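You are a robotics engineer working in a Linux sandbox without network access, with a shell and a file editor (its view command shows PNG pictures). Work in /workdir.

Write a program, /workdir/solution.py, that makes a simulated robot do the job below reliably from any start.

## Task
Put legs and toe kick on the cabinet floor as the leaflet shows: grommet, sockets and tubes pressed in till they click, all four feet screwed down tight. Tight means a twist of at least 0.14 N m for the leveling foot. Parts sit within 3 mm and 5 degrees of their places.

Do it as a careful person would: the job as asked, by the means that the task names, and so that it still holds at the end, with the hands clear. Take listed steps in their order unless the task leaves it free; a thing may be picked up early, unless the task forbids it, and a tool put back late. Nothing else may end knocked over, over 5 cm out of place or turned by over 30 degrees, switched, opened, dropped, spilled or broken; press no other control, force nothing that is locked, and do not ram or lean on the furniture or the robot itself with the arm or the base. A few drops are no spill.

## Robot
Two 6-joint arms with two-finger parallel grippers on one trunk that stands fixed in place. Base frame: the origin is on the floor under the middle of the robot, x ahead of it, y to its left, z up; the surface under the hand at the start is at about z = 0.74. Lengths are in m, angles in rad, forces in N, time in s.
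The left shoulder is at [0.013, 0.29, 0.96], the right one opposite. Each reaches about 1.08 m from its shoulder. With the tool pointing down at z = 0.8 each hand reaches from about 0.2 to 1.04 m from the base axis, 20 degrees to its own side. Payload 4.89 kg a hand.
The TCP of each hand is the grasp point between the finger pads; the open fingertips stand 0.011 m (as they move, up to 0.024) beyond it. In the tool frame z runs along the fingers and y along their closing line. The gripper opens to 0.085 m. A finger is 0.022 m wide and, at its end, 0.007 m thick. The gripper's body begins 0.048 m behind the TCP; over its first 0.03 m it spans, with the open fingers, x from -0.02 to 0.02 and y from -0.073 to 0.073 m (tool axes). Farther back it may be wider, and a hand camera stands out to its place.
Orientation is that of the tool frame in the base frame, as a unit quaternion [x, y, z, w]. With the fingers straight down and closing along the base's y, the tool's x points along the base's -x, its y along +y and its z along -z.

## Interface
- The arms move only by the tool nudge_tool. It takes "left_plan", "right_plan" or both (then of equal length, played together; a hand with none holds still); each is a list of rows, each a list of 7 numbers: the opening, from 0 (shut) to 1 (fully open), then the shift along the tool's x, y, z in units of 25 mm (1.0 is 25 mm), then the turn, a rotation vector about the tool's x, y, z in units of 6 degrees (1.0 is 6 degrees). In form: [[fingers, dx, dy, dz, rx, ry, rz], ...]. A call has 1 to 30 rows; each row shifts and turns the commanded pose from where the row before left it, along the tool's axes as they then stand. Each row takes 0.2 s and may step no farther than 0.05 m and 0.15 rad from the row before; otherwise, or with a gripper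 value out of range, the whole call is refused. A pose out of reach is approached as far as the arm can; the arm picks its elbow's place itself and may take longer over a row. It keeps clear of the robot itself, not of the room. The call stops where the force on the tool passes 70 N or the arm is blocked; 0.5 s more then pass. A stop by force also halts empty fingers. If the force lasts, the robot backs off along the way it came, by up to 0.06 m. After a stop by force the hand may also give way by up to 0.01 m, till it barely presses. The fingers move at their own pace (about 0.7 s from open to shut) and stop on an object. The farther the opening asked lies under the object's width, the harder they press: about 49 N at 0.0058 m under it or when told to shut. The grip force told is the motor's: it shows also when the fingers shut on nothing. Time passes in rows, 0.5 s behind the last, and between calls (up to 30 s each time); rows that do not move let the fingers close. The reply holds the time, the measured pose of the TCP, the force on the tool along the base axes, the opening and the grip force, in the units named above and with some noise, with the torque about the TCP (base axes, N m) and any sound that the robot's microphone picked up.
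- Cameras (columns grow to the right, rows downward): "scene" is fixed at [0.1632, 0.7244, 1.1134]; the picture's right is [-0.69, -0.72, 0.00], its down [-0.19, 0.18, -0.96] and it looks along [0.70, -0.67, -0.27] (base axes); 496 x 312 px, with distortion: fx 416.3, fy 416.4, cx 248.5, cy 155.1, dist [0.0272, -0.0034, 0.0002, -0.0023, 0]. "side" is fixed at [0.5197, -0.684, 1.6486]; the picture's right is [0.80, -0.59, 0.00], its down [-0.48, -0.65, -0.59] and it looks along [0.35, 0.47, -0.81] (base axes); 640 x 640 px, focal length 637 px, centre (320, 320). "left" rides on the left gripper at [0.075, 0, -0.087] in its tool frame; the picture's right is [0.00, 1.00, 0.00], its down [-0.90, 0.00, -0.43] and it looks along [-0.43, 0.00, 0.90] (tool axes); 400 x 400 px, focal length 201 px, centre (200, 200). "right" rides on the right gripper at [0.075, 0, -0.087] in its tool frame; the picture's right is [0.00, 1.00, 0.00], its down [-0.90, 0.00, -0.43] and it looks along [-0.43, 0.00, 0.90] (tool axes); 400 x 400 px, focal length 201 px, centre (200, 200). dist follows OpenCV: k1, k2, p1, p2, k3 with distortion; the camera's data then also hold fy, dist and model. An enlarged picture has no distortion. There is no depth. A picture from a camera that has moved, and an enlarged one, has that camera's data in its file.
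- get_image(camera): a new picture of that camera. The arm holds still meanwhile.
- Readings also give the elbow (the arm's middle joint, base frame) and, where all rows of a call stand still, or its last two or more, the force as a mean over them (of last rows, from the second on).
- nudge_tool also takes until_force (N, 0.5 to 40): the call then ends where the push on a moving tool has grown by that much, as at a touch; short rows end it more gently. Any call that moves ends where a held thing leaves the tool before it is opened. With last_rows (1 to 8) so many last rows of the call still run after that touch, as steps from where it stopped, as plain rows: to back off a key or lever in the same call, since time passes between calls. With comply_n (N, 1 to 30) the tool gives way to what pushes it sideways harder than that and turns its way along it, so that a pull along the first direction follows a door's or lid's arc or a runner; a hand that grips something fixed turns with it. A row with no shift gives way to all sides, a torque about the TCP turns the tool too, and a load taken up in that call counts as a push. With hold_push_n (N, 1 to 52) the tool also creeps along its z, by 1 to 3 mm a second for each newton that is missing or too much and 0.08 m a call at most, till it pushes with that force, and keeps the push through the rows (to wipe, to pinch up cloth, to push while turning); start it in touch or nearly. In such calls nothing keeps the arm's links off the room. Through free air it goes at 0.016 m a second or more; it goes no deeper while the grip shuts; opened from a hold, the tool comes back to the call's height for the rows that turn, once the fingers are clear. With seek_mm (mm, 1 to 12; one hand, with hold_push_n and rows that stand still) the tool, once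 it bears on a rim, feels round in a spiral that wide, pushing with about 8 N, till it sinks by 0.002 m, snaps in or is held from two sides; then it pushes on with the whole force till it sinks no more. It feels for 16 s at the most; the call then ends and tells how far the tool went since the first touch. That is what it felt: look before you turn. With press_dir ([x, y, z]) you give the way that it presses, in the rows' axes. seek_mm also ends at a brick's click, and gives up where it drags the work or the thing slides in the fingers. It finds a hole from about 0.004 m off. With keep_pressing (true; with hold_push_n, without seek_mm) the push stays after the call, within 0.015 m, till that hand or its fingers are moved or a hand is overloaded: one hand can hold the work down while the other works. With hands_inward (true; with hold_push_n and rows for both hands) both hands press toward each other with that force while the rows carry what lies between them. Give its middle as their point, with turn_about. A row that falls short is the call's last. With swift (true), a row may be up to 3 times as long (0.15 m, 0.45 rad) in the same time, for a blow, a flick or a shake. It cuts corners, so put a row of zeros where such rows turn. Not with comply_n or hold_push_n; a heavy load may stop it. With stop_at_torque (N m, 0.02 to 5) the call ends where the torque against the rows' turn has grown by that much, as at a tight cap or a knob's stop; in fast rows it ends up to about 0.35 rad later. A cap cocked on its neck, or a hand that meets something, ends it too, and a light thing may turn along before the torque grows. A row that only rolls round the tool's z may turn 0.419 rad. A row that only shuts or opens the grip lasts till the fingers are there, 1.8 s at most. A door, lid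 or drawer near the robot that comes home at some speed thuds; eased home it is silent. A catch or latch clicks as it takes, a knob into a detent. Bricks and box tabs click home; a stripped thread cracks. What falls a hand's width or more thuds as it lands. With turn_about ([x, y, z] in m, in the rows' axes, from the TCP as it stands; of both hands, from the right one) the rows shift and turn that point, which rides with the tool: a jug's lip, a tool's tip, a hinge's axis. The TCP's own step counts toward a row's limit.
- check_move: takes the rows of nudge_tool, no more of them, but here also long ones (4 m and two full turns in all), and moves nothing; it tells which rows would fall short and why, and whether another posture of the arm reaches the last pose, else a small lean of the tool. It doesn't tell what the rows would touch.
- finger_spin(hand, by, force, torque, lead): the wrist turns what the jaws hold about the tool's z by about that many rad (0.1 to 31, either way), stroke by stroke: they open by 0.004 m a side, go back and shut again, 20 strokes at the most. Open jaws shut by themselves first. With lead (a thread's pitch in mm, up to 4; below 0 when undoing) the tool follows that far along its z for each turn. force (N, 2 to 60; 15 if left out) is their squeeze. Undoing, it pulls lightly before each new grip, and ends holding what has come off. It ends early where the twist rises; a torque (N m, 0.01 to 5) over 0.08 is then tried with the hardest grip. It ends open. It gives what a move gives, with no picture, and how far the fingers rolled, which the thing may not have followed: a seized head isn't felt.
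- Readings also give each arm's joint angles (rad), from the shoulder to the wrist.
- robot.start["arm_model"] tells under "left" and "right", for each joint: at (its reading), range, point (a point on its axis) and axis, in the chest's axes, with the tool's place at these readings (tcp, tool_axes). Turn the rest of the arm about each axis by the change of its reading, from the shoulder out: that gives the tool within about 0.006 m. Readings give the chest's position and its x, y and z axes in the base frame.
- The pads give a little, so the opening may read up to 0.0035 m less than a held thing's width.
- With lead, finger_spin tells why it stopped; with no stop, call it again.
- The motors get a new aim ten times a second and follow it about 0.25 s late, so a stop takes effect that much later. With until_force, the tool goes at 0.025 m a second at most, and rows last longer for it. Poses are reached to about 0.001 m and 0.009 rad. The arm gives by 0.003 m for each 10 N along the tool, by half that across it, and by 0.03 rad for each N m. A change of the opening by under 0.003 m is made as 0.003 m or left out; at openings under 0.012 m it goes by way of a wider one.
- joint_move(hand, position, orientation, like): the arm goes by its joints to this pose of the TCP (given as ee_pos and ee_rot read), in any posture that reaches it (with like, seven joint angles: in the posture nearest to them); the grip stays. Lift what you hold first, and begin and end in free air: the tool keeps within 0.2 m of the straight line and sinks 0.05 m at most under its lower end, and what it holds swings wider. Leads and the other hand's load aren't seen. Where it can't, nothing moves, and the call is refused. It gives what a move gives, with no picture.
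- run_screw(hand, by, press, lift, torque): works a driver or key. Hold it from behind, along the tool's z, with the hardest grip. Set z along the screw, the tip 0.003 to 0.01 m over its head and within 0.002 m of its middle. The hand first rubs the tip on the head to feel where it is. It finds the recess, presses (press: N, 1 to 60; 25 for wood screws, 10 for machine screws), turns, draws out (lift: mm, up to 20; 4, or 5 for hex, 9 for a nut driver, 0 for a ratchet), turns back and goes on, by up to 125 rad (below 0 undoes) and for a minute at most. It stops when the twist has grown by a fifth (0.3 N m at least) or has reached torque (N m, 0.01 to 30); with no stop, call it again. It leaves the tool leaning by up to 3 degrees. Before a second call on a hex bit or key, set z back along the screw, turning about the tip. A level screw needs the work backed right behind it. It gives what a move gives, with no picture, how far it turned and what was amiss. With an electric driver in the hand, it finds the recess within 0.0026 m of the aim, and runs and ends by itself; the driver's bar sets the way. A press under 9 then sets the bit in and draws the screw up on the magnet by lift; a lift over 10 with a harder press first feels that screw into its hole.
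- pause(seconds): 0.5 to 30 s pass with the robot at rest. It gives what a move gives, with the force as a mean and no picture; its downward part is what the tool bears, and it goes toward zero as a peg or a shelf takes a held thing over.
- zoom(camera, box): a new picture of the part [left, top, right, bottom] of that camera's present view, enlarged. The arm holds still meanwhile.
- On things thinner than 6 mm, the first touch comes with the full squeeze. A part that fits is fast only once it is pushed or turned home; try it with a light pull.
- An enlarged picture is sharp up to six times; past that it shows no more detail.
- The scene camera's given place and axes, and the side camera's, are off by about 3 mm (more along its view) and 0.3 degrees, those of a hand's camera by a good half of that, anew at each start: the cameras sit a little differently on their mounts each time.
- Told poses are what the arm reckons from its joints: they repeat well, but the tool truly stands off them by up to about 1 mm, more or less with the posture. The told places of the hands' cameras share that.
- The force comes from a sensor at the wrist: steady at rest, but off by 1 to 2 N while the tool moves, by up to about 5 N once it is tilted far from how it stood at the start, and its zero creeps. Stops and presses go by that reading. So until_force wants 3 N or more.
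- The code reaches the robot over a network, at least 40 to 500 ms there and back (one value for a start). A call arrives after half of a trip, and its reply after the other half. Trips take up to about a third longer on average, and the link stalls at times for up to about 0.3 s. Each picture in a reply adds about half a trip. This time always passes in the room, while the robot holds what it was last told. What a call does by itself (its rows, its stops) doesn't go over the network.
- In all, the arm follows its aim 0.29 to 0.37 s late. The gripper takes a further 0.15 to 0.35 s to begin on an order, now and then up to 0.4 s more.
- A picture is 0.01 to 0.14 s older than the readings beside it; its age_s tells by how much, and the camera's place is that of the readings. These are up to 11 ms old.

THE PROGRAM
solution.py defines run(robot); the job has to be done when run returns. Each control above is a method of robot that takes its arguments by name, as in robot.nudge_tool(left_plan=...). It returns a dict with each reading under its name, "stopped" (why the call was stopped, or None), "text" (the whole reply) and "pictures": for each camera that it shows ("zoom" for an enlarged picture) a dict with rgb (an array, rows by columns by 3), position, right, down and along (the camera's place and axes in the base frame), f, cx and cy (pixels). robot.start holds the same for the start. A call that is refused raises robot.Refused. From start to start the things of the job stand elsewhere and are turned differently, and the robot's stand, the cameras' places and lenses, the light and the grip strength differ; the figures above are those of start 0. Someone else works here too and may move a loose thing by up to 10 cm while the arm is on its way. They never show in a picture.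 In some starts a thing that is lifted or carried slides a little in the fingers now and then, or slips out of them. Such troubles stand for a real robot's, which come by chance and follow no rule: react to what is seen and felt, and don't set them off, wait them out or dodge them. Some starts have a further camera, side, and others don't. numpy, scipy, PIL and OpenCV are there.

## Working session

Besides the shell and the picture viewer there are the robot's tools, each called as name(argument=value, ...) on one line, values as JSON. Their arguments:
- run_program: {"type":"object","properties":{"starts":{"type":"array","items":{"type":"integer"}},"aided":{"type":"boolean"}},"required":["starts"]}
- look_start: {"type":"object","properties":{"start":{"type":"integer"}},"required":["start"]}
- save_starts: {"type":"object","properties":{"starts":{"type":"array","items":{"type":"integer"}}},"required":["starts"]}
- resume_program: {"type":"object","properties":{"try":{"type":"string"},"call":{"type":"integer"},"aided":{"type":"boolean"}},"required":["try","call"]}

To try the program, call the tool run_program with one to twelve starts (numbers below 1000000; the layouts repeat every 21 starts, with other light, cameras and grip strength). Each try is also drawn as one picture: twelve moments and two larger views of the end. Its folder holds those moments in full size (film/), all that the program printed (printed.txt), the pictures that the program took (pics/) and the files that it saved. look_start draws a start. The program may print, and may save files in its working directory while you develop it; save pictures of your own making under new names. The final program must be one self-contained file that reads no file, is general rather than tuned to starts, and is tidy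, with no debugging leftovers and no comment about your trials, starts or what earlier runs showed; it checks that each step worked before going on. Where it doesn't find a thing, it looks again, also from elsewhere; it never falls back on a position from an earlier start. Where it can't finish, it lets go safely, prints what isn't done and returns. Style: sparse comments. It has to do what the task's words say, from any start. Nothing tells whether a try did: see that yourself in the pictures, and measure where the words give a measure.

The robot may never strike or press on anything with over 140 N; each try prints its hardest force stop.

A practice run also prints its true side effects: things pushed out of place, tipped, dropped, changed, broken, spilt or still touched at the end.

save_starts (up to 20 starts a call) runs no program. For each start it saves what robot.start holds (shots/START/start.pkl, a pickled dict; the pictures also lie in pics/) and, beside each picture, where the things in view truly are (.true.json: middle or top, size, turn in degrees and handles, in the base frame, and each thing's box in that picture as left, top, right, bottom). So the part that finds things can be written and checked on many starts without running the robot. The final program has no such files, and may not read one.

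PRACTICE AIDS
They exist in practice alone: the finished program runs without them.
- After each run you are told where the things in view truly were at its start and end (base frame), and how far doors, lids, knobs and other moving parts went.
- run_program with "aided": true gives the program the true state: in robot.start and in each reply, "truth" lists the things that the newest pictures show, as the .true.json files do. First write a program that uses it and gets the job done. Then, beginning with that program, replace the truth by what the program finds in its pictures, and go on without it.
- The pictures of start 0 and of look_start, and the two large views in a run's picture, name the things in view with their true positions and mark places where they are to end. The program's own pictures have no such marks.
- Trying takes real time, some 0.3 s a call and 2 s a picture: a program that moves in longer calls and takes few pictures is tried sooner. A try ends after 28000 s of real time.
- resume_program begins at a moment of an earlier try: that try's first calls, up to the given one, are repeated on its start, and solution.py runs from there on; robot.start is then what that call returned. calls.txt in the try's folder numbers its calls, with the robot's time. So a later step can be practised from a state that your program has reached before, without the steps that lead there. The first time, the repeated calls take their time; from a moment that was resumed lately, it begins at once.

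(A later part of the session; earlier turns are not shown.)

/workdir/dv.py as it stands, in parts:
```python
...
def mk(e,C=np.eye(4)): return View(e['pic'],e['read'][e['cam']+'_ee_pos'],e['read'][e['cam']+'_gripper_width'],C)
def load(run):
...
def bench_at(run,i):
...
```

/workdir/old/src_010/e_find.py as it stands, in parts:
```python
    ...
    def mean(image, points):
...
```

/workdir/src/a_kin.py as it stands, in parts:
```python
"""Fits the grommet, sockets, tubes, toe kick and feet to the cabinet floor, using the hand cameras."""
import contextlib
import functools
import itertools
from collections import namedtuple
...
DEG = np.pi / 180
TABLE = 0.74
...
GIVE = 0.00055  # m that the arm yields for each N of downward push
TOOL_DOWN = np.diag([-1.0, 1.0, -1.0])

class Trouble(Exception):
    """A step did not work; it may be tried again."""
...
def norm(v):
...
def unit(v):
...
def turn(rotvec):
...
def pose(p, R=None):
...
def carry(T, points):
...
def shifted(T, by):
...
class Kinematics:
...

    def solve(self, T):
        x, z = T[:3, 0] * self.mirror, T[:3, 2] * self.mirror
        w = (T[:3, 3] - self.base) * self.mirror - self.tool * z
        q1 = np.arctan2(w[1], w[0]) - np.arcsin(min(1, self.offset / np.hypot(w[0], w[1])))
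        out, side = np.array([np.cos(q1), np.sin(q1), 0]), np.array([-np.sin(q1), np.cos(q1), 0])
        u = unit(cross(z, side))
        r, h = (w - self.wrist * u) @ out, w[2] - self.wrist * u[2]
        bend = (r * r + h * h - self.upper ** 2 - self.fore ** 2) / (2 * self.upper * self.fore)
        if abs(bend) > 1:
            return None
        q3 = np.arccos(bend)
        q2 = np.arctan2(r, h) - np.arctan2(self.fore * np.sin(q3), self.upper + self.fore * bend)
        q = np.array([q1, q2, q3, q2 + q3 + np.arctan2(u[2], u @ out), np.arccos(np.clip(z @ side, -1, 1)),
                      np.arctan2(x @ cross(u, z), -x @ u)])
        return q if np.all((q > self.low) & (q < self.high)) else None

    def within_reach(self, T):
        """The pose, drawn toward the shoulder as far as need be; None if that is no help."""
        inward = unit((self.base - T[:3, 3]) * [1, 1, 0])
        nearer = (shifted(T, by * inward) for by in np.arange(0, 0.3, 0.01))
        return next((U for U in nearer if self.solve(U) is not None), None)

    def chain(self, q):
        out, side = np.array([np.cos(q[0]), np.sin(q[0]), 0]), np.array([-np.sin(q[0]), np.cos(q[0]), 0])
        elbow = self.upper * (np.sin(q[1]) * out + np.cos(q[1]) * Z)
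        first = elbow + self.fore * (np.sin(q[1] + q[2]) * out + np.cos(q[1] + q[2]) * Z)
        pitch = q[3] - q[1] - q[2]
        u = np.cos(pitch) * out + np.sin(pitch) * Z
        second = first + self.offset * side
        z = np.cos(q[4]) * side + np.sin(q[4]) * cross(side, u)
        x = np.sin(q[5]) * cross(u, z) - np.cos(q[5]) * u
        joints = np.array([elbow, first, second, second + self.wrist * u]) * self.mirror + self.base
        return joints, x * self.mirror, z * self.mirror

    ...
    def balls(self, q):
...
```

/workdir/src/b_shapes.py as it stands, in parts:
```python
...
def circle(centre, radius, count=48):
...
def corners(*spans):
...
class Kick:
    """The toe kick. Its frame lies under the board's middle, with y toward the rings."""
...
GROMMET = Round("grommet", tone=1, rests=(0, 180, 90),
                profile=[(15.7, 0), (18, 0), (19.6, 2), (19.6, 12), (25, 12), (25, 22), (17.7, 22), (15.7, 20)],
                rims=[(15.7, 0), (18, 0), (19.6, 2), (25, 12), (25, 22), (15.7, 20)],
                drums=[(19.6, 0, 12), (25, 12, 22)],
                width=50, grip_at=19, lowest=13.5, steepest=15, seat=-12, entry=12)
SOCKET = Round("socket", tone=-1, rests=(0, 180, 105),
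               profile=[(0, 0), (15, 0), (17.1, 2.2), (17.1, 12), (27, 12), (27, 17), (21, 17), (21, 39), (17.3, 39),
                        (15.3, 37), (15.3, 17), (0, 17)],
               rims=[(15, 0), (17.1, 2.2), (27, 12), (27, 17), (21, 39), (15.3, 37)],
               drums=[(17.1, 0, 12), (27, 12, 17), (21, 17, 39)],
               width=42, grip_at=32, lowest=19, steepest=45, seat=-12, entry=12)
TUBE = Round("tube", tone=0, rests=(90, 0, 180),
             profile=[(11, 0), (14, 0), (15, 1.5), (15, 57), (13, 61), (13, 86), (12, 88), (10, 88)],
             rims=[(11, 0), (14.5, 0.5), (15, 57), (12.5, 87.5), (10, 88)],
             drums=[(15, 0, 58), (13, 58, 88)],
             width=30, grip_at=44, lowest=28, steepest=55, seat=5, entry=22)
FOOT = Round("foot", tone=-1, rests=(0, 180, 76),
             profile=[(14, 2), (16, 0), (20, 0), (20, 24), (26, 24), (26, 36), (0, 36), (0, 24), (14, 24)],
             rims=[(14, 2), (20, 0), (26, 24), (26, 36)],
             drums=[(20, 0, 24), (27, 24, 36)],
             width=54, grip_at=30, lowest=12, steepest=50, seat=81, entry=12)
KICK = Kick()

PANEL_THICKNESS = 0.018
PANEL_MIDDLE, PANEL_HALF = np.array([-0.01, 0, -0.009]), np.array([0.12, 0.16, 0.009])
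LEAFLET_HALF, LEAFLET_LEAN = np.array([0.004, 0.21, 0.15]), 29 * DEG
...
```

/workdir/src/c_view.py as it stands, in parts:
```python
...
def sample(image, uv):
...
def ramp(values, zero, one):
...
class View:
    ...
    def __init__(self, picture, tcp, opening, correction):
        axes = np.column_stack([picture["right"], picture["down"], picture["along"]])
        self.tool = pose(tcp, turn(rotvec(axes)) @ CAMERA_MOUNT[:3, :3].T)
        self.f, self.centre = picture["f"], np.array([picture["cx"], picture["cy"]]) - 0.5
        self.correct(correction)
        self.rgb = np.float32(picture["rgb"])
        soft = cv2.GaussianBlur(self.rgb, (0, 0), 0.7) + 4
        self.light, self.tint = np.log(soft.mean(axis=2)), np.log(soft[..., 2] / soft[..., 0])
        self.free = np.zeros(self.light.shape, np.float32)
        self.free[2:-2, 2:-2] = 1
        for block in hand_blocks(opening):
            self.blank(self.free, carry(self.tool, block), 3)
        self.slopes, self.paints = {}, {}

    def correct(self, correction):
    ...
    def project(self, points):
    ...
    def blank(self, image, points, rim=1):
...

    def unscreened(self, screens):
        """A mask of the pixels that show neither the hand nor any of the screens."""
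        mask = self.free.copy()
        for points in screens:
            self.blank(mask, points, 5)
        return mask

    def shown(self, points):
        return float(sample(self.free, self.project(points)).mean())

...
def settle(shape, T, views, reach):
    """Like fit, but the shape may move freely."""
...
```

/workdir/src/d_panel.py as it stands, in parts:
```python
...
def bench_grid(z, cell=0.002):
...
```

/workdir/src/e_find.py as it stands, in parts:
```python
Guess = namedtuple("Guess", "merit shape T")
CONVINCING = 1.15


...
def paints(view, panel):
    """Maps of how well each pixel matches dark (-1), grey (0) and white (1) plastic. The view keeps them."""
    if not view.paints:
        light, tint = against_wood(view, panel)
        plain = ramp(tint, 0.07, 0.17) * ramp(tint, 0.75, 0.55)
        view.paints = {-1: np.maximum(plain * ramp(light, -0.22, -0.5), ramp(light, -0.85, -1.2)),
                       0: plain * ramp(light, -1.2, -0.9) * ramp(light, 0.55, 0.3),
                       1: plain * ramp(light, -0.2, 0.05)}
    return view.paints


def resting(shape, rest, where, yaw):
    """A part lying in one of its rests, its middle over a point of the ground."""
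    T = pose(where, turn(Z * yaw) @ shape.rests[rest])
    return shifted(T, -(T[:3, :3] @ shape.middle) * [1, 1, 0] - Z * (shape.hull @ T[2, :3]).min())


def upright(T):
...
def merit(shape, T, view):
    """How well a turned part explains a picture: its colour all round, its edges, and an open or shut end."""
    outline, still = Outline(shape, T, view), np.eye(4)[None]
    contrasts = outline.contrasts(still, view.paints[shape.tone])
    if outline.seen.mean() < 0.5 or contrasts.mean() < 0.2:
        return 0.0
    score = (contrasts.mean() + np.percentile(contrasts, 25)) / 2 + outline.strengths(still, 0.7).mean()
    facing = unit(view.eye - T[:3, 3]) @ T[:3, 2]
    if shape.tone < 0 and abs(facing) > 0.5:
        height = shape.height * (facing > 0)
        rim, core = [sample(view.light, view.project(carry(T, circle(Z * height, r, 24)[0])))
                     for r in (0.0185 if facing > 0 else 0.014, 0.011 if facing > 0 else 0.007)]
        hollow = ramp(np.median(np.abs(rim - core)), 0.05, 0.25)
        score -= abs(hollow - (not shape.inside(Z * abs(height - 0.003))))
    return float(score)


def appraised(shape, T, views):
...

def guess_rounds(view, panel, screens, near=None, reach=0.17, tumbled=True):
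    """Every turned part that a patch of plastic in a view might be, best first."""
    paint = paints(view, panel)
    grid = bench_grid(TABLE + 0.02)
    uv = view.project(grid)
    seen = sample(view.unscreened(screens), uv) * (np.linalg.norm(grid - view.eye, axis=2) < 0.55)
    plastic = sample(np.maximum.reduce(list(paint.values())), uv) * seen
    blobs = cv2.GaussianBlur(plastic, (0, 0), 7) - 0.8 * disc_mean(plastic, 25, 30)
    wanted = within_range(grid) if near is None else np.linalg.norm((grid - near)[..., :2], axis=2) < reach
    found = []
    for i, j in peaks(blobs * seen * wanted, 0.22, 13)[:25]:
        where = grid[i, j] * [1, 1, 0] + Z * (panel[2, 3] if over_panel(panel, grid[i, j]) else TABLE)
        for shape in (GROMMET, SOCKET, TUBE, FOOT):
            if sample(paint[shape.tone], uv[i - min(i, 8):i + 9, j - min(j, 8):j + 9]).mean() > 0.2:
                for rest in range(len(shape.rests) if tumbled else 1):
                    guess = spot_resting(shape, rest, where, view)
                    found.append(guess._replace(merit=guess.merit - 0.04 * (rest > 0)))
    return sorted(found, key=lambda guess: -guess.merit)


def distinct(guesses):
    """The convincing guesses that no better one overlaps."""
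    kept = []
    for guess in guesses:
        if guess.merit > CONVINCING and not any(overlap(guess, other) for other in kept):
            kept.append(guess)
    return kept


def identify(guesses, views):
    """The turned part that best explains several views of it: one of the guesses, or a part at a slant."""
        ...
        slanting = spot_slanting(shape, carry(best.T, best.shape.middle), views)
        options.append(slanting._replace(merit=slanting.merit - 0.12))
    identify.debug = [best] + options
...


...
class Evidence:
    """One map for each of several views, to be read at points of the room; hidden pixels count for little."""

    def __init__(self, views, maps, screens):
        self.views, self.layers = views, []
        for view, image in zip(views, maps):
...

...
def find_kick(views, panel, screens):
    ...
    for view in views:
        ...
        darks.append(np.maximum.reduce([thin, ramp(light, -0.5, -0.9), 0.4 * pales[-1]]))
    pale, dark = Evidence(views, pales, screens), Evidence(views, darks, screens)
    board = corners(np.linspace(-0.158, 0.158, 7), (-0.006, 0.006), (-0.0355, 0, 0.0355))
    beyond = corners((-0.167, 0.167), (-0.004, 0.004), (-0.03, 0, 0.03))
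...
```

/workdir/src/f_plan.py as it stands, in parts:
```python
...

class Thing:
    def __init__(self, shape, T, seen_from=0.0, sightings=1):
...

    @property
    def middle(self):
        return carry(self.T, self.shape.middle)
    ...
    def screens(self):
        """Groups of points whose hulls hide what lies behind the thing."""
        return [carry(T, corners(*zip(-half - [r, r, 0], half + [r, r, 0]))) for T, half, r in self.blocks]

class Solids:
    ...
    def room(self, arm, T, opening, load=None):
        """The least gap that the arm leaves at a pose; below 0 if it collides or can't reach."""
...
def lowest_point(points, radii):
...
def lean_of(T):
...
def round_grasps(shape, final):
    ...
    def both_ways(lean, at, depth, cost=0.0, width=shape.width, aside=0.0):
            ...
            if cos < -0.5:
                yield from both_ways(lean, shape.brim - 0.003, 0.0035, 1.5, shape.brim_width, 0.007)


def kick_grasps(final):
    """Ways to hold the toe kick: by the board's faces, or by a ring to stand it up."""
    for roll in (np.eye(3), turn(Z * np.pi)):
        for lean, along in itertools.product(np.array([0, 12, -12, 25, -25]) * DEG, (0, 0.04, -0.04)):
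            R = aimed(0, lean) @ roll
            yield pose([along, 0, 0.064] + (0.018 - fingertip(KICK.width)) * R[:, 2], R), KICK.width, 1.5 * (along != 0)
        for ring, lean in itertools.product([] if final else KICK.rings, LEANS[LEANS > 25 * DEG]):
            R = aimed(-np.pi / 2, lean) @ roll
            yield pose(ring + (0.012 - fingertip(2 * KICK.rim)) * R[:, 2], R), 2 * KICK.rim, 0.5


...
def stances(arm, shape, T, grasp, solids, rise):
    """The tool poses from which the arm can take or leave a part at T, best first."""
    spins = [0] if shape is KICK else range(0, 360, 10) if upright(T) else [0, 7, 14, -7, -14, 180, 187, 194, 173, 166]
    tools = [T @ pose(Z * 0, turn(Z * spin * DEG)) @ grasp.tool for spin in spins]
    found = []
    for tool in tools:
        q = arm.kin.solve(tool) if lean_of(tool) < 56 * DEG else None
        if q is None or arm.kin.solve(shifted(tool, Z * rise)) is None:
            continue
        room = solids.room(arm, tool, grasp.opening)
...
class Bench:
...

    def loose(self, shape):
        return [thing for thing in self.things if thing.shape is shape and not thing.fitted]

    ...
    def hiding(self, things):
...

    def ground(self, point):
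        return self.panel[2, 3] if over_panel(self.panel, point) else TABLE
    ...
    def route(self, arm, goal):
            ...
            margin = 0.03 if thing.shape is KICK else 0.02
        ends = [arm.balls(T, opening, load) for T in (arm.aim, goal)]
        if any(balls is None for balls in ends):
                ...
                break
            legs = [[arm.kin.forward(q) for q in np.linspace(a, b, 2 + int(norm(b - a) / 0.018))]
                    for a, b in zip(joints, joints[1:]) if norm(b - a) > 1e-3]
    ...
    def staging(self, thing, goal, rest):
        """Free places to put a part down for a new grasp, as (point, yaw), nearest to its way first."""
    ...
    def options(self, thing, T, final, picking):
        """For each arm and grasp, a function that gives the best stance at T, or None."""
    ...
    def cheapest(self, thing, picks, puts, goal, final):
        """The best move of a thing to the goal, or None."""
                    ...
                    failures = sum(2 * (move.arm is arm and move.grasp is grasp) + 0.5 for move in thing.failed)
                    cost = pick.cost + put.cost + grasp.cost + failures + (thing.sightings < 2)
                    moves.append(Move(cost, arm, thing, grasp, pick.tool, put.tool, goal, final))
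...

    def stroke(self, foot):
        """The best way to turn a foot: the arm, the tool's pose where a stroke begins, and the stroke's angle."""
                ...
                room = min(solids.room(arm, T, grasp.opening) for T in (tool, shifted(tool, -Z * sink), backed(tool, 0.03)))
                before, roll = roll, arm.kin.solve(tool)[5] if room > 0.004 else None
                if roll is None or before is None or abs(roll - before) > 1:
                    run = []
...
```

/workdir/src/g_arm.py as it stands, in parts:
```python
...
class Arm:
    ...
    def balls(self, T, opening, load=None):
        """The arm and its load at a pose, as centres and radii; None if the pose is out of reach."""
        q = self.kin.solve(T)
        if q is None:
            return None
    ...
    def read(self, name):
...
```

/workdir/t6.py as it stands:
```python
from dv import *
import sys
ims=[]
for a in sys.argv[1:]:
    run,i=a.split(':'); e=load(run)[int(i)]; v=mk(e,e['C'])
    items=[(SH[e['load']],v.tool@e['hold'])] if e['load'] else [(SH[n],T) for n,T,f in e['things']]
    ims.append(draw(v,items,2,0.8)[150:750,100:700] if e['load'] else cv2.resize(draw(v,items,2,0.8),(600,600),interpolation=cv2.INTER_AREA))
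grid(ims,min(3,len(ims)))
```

```bash
cd /workdir && python3 - <<'E'
def sub(p,*pairs):
    s=open(p).read()
    for a,b in pairs:
        if isinstance(a,tuple):
            i=s.index(a[0]); j=s.index(a[1],i); s=s[:i]+b+s[j:]
        else:
            assert s.count(a)==1,(p,a,s.count(a)); s=s.replace(a,b)
    open(p,'w').write(s)
open('edit.py','w').write('''def sub(p,*pairs):
    p='/workdir/src/'+p if not p.startswith('/') else p
    s=open(p).read()
    for a,b in pairs:
        if isinstance(a,tuple):
            i=s.index(a[0]); j=s.index(a[1],i) if a[1] else len(s); s=s[:i]+b+s[j:]
        else:
            assert s.count(a)==1,(p,a,s.count(a)); s=s.replace(a,b)
    open(p,'w').write(s)
''')
sub('src/a_kin.py',
 ("import contextlib\n","import contextlib\nimport copy\n"),
 ("    def solve(self, T):\n","    def solve(self, T, slack=0.0):\n"),
 ("np.all((q > self.low) & (q < self.high))","np.all((q > self.low - slack) & (q < self.high + slack))"),
 (("    def within_reach(","    def chain("),'''    def within_reach(self, T, leeway=0.3, slack=0.0):
        """The pose, drawn toward the shoulder as far as need be; None if the leeway is not enough."""
        inward = unit((self.base - T[:3, 3]) * [1, 1, 0])
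        nearer = (shifted(T, by * inward) for by in np.arange(0, leeway, 0.01))
        return next((U for U in nearer if self.solve(U, slack) is not None), None)

'''),
 ("TOOL_DOWN =","SLACK = 0.06  # rad by which a joint may stray past the range that is planned with\nTOOL_DOWN ="))
sub('src/b_shapes.py',
 ("KICK = Kick()\n","KICK = Kick()\nROUNDS = GROMMET, SOCKET, TUBE, FOOT\nPRESS_OPENINGS = {GROMMET: 0.035, SOCKET: 0.031, TUBE: 0.015}  # put the fingertips on the part's top rim\n"))
sub('src/c_view.py',
 (("    def unscreened(","    def shown("),'''    def without(self, screens):
        """The same view with the hulls of these groups of points left out."""
        view = copy.copy(self)
        view.free = self.free.copy()
        for points in screens:
            self.blank(view.free, points, 5)
        return view

'''),
 ("        self.slopes, self.paints = {}, {}\n","        self.slopes, self.paints = {}, {}\n"))
sub('src/e_find.py',
 ("CONVINCING = 1.15\n","FAINT, CONVINCING, CERTAIN = 0.9, 1.15, 1.5  # levels of merit\n"),
 ("        view.paints = {-1: np.maximum(plain * ramp(light, -0.22, -0.5), ramp(light, -0.85, -1.2)),\n                       0: plain * ramp(light, -1.2, -0.9) * ramp(light, 0.55, 0.3),\n                       1: plain * ramp(light, -0.2, 0.05)}\n",
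  "        view.paints[-1] = np.maximum(plain * ramp(light, -0.22, -0.5), ramp(light, -0.85, -1.2))\n        view.paints[0] = plain * ramp(light, -1.2, -0.9) * ramp(light, 0.55, 0.3)\n        view.paints[1] = plain * ramp(light, -0.2, 0.05)\n"),
 ("    return view.paints\n\n\n","    return view.paints\n\n\ndef plastic_in(view, panel):\n    return np.maximum.reduce(list(paints(view, panel).values()))\n\n\n"),
 ("    facing = unit(","    score -= 0.4 * (1 - outline.seen.mean())\n    facing = unit("),
 (("def guess_rounds(","    blobs ="),'''def guess_rounds(view, panel, near=None, reach=0.17, tumbled=True):
    """Every turned part that a patch of plastic in a view might be, best first."""
    paint = paints(view, panel)
    grid = bench_grid(TABLE + 0.02)
    uv = view.project(grid)
    seen = sample(view.free, uv) * (np.linalg.norm(grid - view.eye, axis=2) < 0.55)
    plastic = sample(plastic_in(view, panel), uv) * seen
'''),
 ("for shape in (GROMMET, SOCKET, TUBE, FOOT):","for shape in ROUNDS:"),
 ('''    """The convincing guesses that no better one overlaps."""''','''    """The guesses of some merit that no better one overlaps."""'''),
 ("guess.merit > CONVINCING and not any(overlap","guess.merit > FAINT and not any(overlap"),
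 ("slanting.merit - 0.12","slanting.merit - 0.2"),
 ("    def __init__(self, views, maps, screens):","    def __init__(self, views, maps):"),
 (("        self.views, self.layers = views, []","    def at("),'''        self.views = views
        self.layers = [cv2.GaussianBlur(np.dstack([image * view.free, view.free]), (0, 0), 1)
                       for view, image in zip(views, maps)]

'''),
 ("    pale, dark = Evidence(views, pales, screens), Evidence(views, darks, screens)\n","    screened = [view.without(screens) for view in views]\n    pale, dark = Evidence(screened, pales), Evidence(screened, darks)\n"))
sub('src/f_plan.py',
 (("class Thing:","    @property\n    def middle"),'''GLIMPSED, SEEN, EXAMINED = range(3)  # how far a thing's shape and pose are trusted


class Thing:
    def __init__(self, guess, trust):
        self.merit, self.shape, self.T = guess
        self.trust, self.seen_from, self.last_view = trust, np.inf, None
        self.fitted, self.hard_to_see, self.failed = False, False, []

    def seen_as(self, guess, view):
        """Takes the pose that a view gives, unless it was seen from nearer before."""
        distance, self.last_view = norm(self.middle - view.eye), view
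        if distance < max(self.seen_from, 0.22):
            (self.merit, self.shape, self.T), self.seen_from = guess, distance

'''),
 ("        return [carry(T, corners(*zip(-half - [r, r, 0], half + [r, r, 0]))) for T, half, r in self.blocks]",
  "        return [carry(T, np.vstack([circle(corner, radius, 12)[0] for corner in corners(*zip(-half, half))]))\n                for T, half, radius in self.blocks]"),
 ('''shape.brim_width, 0.007)

''','''shape.brim_width, 0.007)
    if final:
        return
    # Shallow holds, for a part that has come to lie against something.
    yield from both_ways(0, shape.height, 0.007, 3, 0.026 if shape is TUBE else shape.width)
    if shape is TUBE:
        for at in (0.012, 0.03, 0.046):
            yield from both_ways(np.pi / 2, at, 0.005, 2)
            yield from both_ways(np.pi / 2, at, -0.0055, 4, 0.028)
    else:
        yield from both_ways(np.pi / 2, shape.brim, 0.001, 3, shape.brim_width)

'''),
 (("    spins = [0] if shape","    found = []"),'''    spins = [0] if shape is KICK else range(0, 360, 10) if upright(T) else [0, 7, 14, -7, -14, 180, 187, 194, 173, 166]
    tools = [T @ pose(Z * 0, turn(Z * spin * DEG)) @ grasp.tool for spin in spins]
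    steepest = (66 if shape is KICK else 56) * DEG
'''),
 ("if lean_of(tool) < 56 * DEG else None","if lean_of(tool) < steepest else None"),
 ('''    def loose(self, shape):
        return [thing for thing in self.things if thing.shape is shape and not thing.fitted]''','''    def loose(self, *shapes):
        return [thing for thing in self.things if thing.shape in shapes and not thing.fitted]'''),
 ('''    def ground(self, point):''','''    def around(self, thing):
        """The screens of everything but this thing."""
        return self.hiding(other for other in self.things if other is not thing and other.trust > GLIMPSED)

    def ground(self, point):'''),
 (("        ends = [arm.balls(T, opening, load)","            legs = ["),'''        start = arm.kin.within_reach(arm.aim, 0.02, SLACK)
        if start is None or arm.kin.solve(goal, SLACK) is None:
            raise Trouble(f"the {arm.side} arm is out of its range")
        floor = min(lowest_point(*arm.balls(T, opening, load)) - 0.004 for T in (start, goal))
        solids = self.solids(min(TABLE + 0.045, floor), thing)
        margin = min(margin, *[solids.room(arm, T, opening, load) - 0.002 for T in (start, goal)])
        low = min(start[2, 3], goal[2, 3])
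        for inward, rise in itertools.product((0, 0.1), (0, 0.015, 0.03, 0.05, 0.075, 0.1, 0.13, 0.17, 0.22)):
            stops = [arm.kin.within_reach(shifted(T, Z * max(0, low + rise - T[2, 3]) - X * inward), slack=SLACK)
                     for T in (start, goal)]
            if any(T is None for T in stops):
                continue
            joints = [arm.kin.solve(T, SLACK) for T in (start, *stops, goal)]
'''),
 ("+ (thing.sightings < 2)","+ 0.5 * (EXAMINED - thing.trust)"),
 ('''    def stroke(self, foot):''','''    def clearing(self, shape):
        """A move that takes a neighbour out of the way of a part that can't be got at, or None."""
        pairs = [(norm(stuck.middle - thing.middle), stuck, thing)
                 for stuck in self.loose(shape) for thing in self.loose(*ROUNDS) if thing is not stuck]
        for distance, stuck, thing in sorted(pairs, key=lambda pair: pair[0]):
            picks = self.options(thing, thing.T, False, True)
            for spot in self.staging(thing, thing.T, 0) if distance < 0.11 else []:
                stage = resting(thing.shape, 0, *spot)
                if norm(spot[0] - stuck.middle) > 0.13:
                    if move := self.cheapest(thing, picks, self.options(thing, stage, False, False), stage, False):
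                        return move
        return None

    def stroke(self, foot):'''),
 ("                before, roll = roll, arm.kin.solve(tool)[5] if room > 0.004 else None\n","                q = arm.kin.solve(tool)\n                before, roll = roll, q[5] if q is not None and room > 0.004 else None\n"))
sub('src/g_arm.py',("        q = self.kin.solve(T)\n","        q = self.kin.solve(T, SLACK)\n"))
E
cat > t14.py <<'E'
# final inspection numbers
from dv import *
for run in ('011_start0','011_start2','011_start9'):
    L=load(run); V=[mk(e,e['C']) for e in L[-4:]]; B=bench_at(run,-1); out=[]
    for v in V: paints(v,B.panel)
    for t in B.things:
        if t.shape in (KICK,FOOT):
            for dz in (0,0.009,-0.009) if t is B.loose or 1 else ():
                s,T=settle(t.shape,shifted(t.T,Z*dz),V,[0.003,0.003,0.003,0.02,0.02,0.02 if t.shape is KICK else 0])
                out.append(f"{s:.2f}{((carry(T,t.shape.middle)-t.middle)*1000).round().astype(int)}")
            out.append(t.shape.name+f" m{appraised(t.shape,t.T,V).merit if t.shape is FOOT else 0:.2f}\n")
    print(run,'\n',*out)
E
python3 t14.py
```

```text
Traceback (most recent call last):
  File "/workdir/t14.py", line 4, in <module>
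    L=load(run); V=[mk(e,e['C']) for e in L[-4:]]; B=bench_at(run,-1); out=[]
                                                     ~~~~~~~~^^^^^^^^
  File "/workdir/dv.py", line 52, in bench_at
    t=Thing(SH[n],T); t.sightings=3; t.fitted=f; B.things.append(t)
  File "solution", line 811, in __init__
TypeError: cannot unpack non-iterable Kick object
```

```bash
cd /workdir && sed -i 's/t=Thing(SH\[n\],T); t.sightings=3; t.fitted=f/t=Thing(Guess(2,SH[n],T),SEEN); t.fitted=f/' dv.py && python3 t14.py && python3 t6.py 011_start0:-1 011_start0:-2 011_start2:-3
```

```text
011_start0 
 0.80[-2  1  0] 0.80[-2  1  0] 0.80[-2  1  0] toe kick m0.00
 1.38[-1  0  0] 1.39[-1  0 -1] 1.38[-1  0 -1] foot m1.72
 1.00[-1  0 -1] 1.00[-1  0 -1] 1.00[-1  0 -1] foot m0.98
 0.94[ 0  0 -1] 0.94[ 0  0 -1] 0.94[ 0 -1 -2] foot m1.04
 1.34[ 0  0 -1] 1.34[ 0  0 -1] 1.34[ 0  0 -1] foot m1.66

011_start2 
 0.79[ 0 -1  1] 0.79[ 0 -1  1] 0.79[ 0 -1  1] toe kick m0.00
 0.98[-1  0  0] 0.98[-1  0  0] 0.98[-1  0  0] foot m1.10
 0.90[ 0 -1  0] 0.90[ 0 -1  0] 0.90[ 1 -1 -1] foot m1.10
 1.30[ 1  0 -1] 1.29[ 1  0 -1] 1.29[ 1  0 -1] foot m1.54
 1.24[ 0 -1 -1] 1.24[ 0 -1 -1] 1.24[ 0 -1 -1] foot m1.49

011_start9 
 0.74[ 0 -2  1] 0.74[ 0 -2  1] 0.75[ 0 -2  1] toe kick m0.00
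 0.82[ 1 -1  0] 0.82[ 0 -1  0] 0.82[ 1 -1  0] foot m1.00
 1.14[ 0 -1 -1] 1.14[ 0 -1 -1] 1.14[ 0 -1 -1] foot m1.54
 0.86[ 0 -1 -1] 0.86[ 0 -1 -1] 0.85[ 0 -1 -1] foot m1.08
 1.13[ 1 -1 -1] 1.13[ 1 -1 -1] 1.13[ 1 -1 -1] foot m1.45
```

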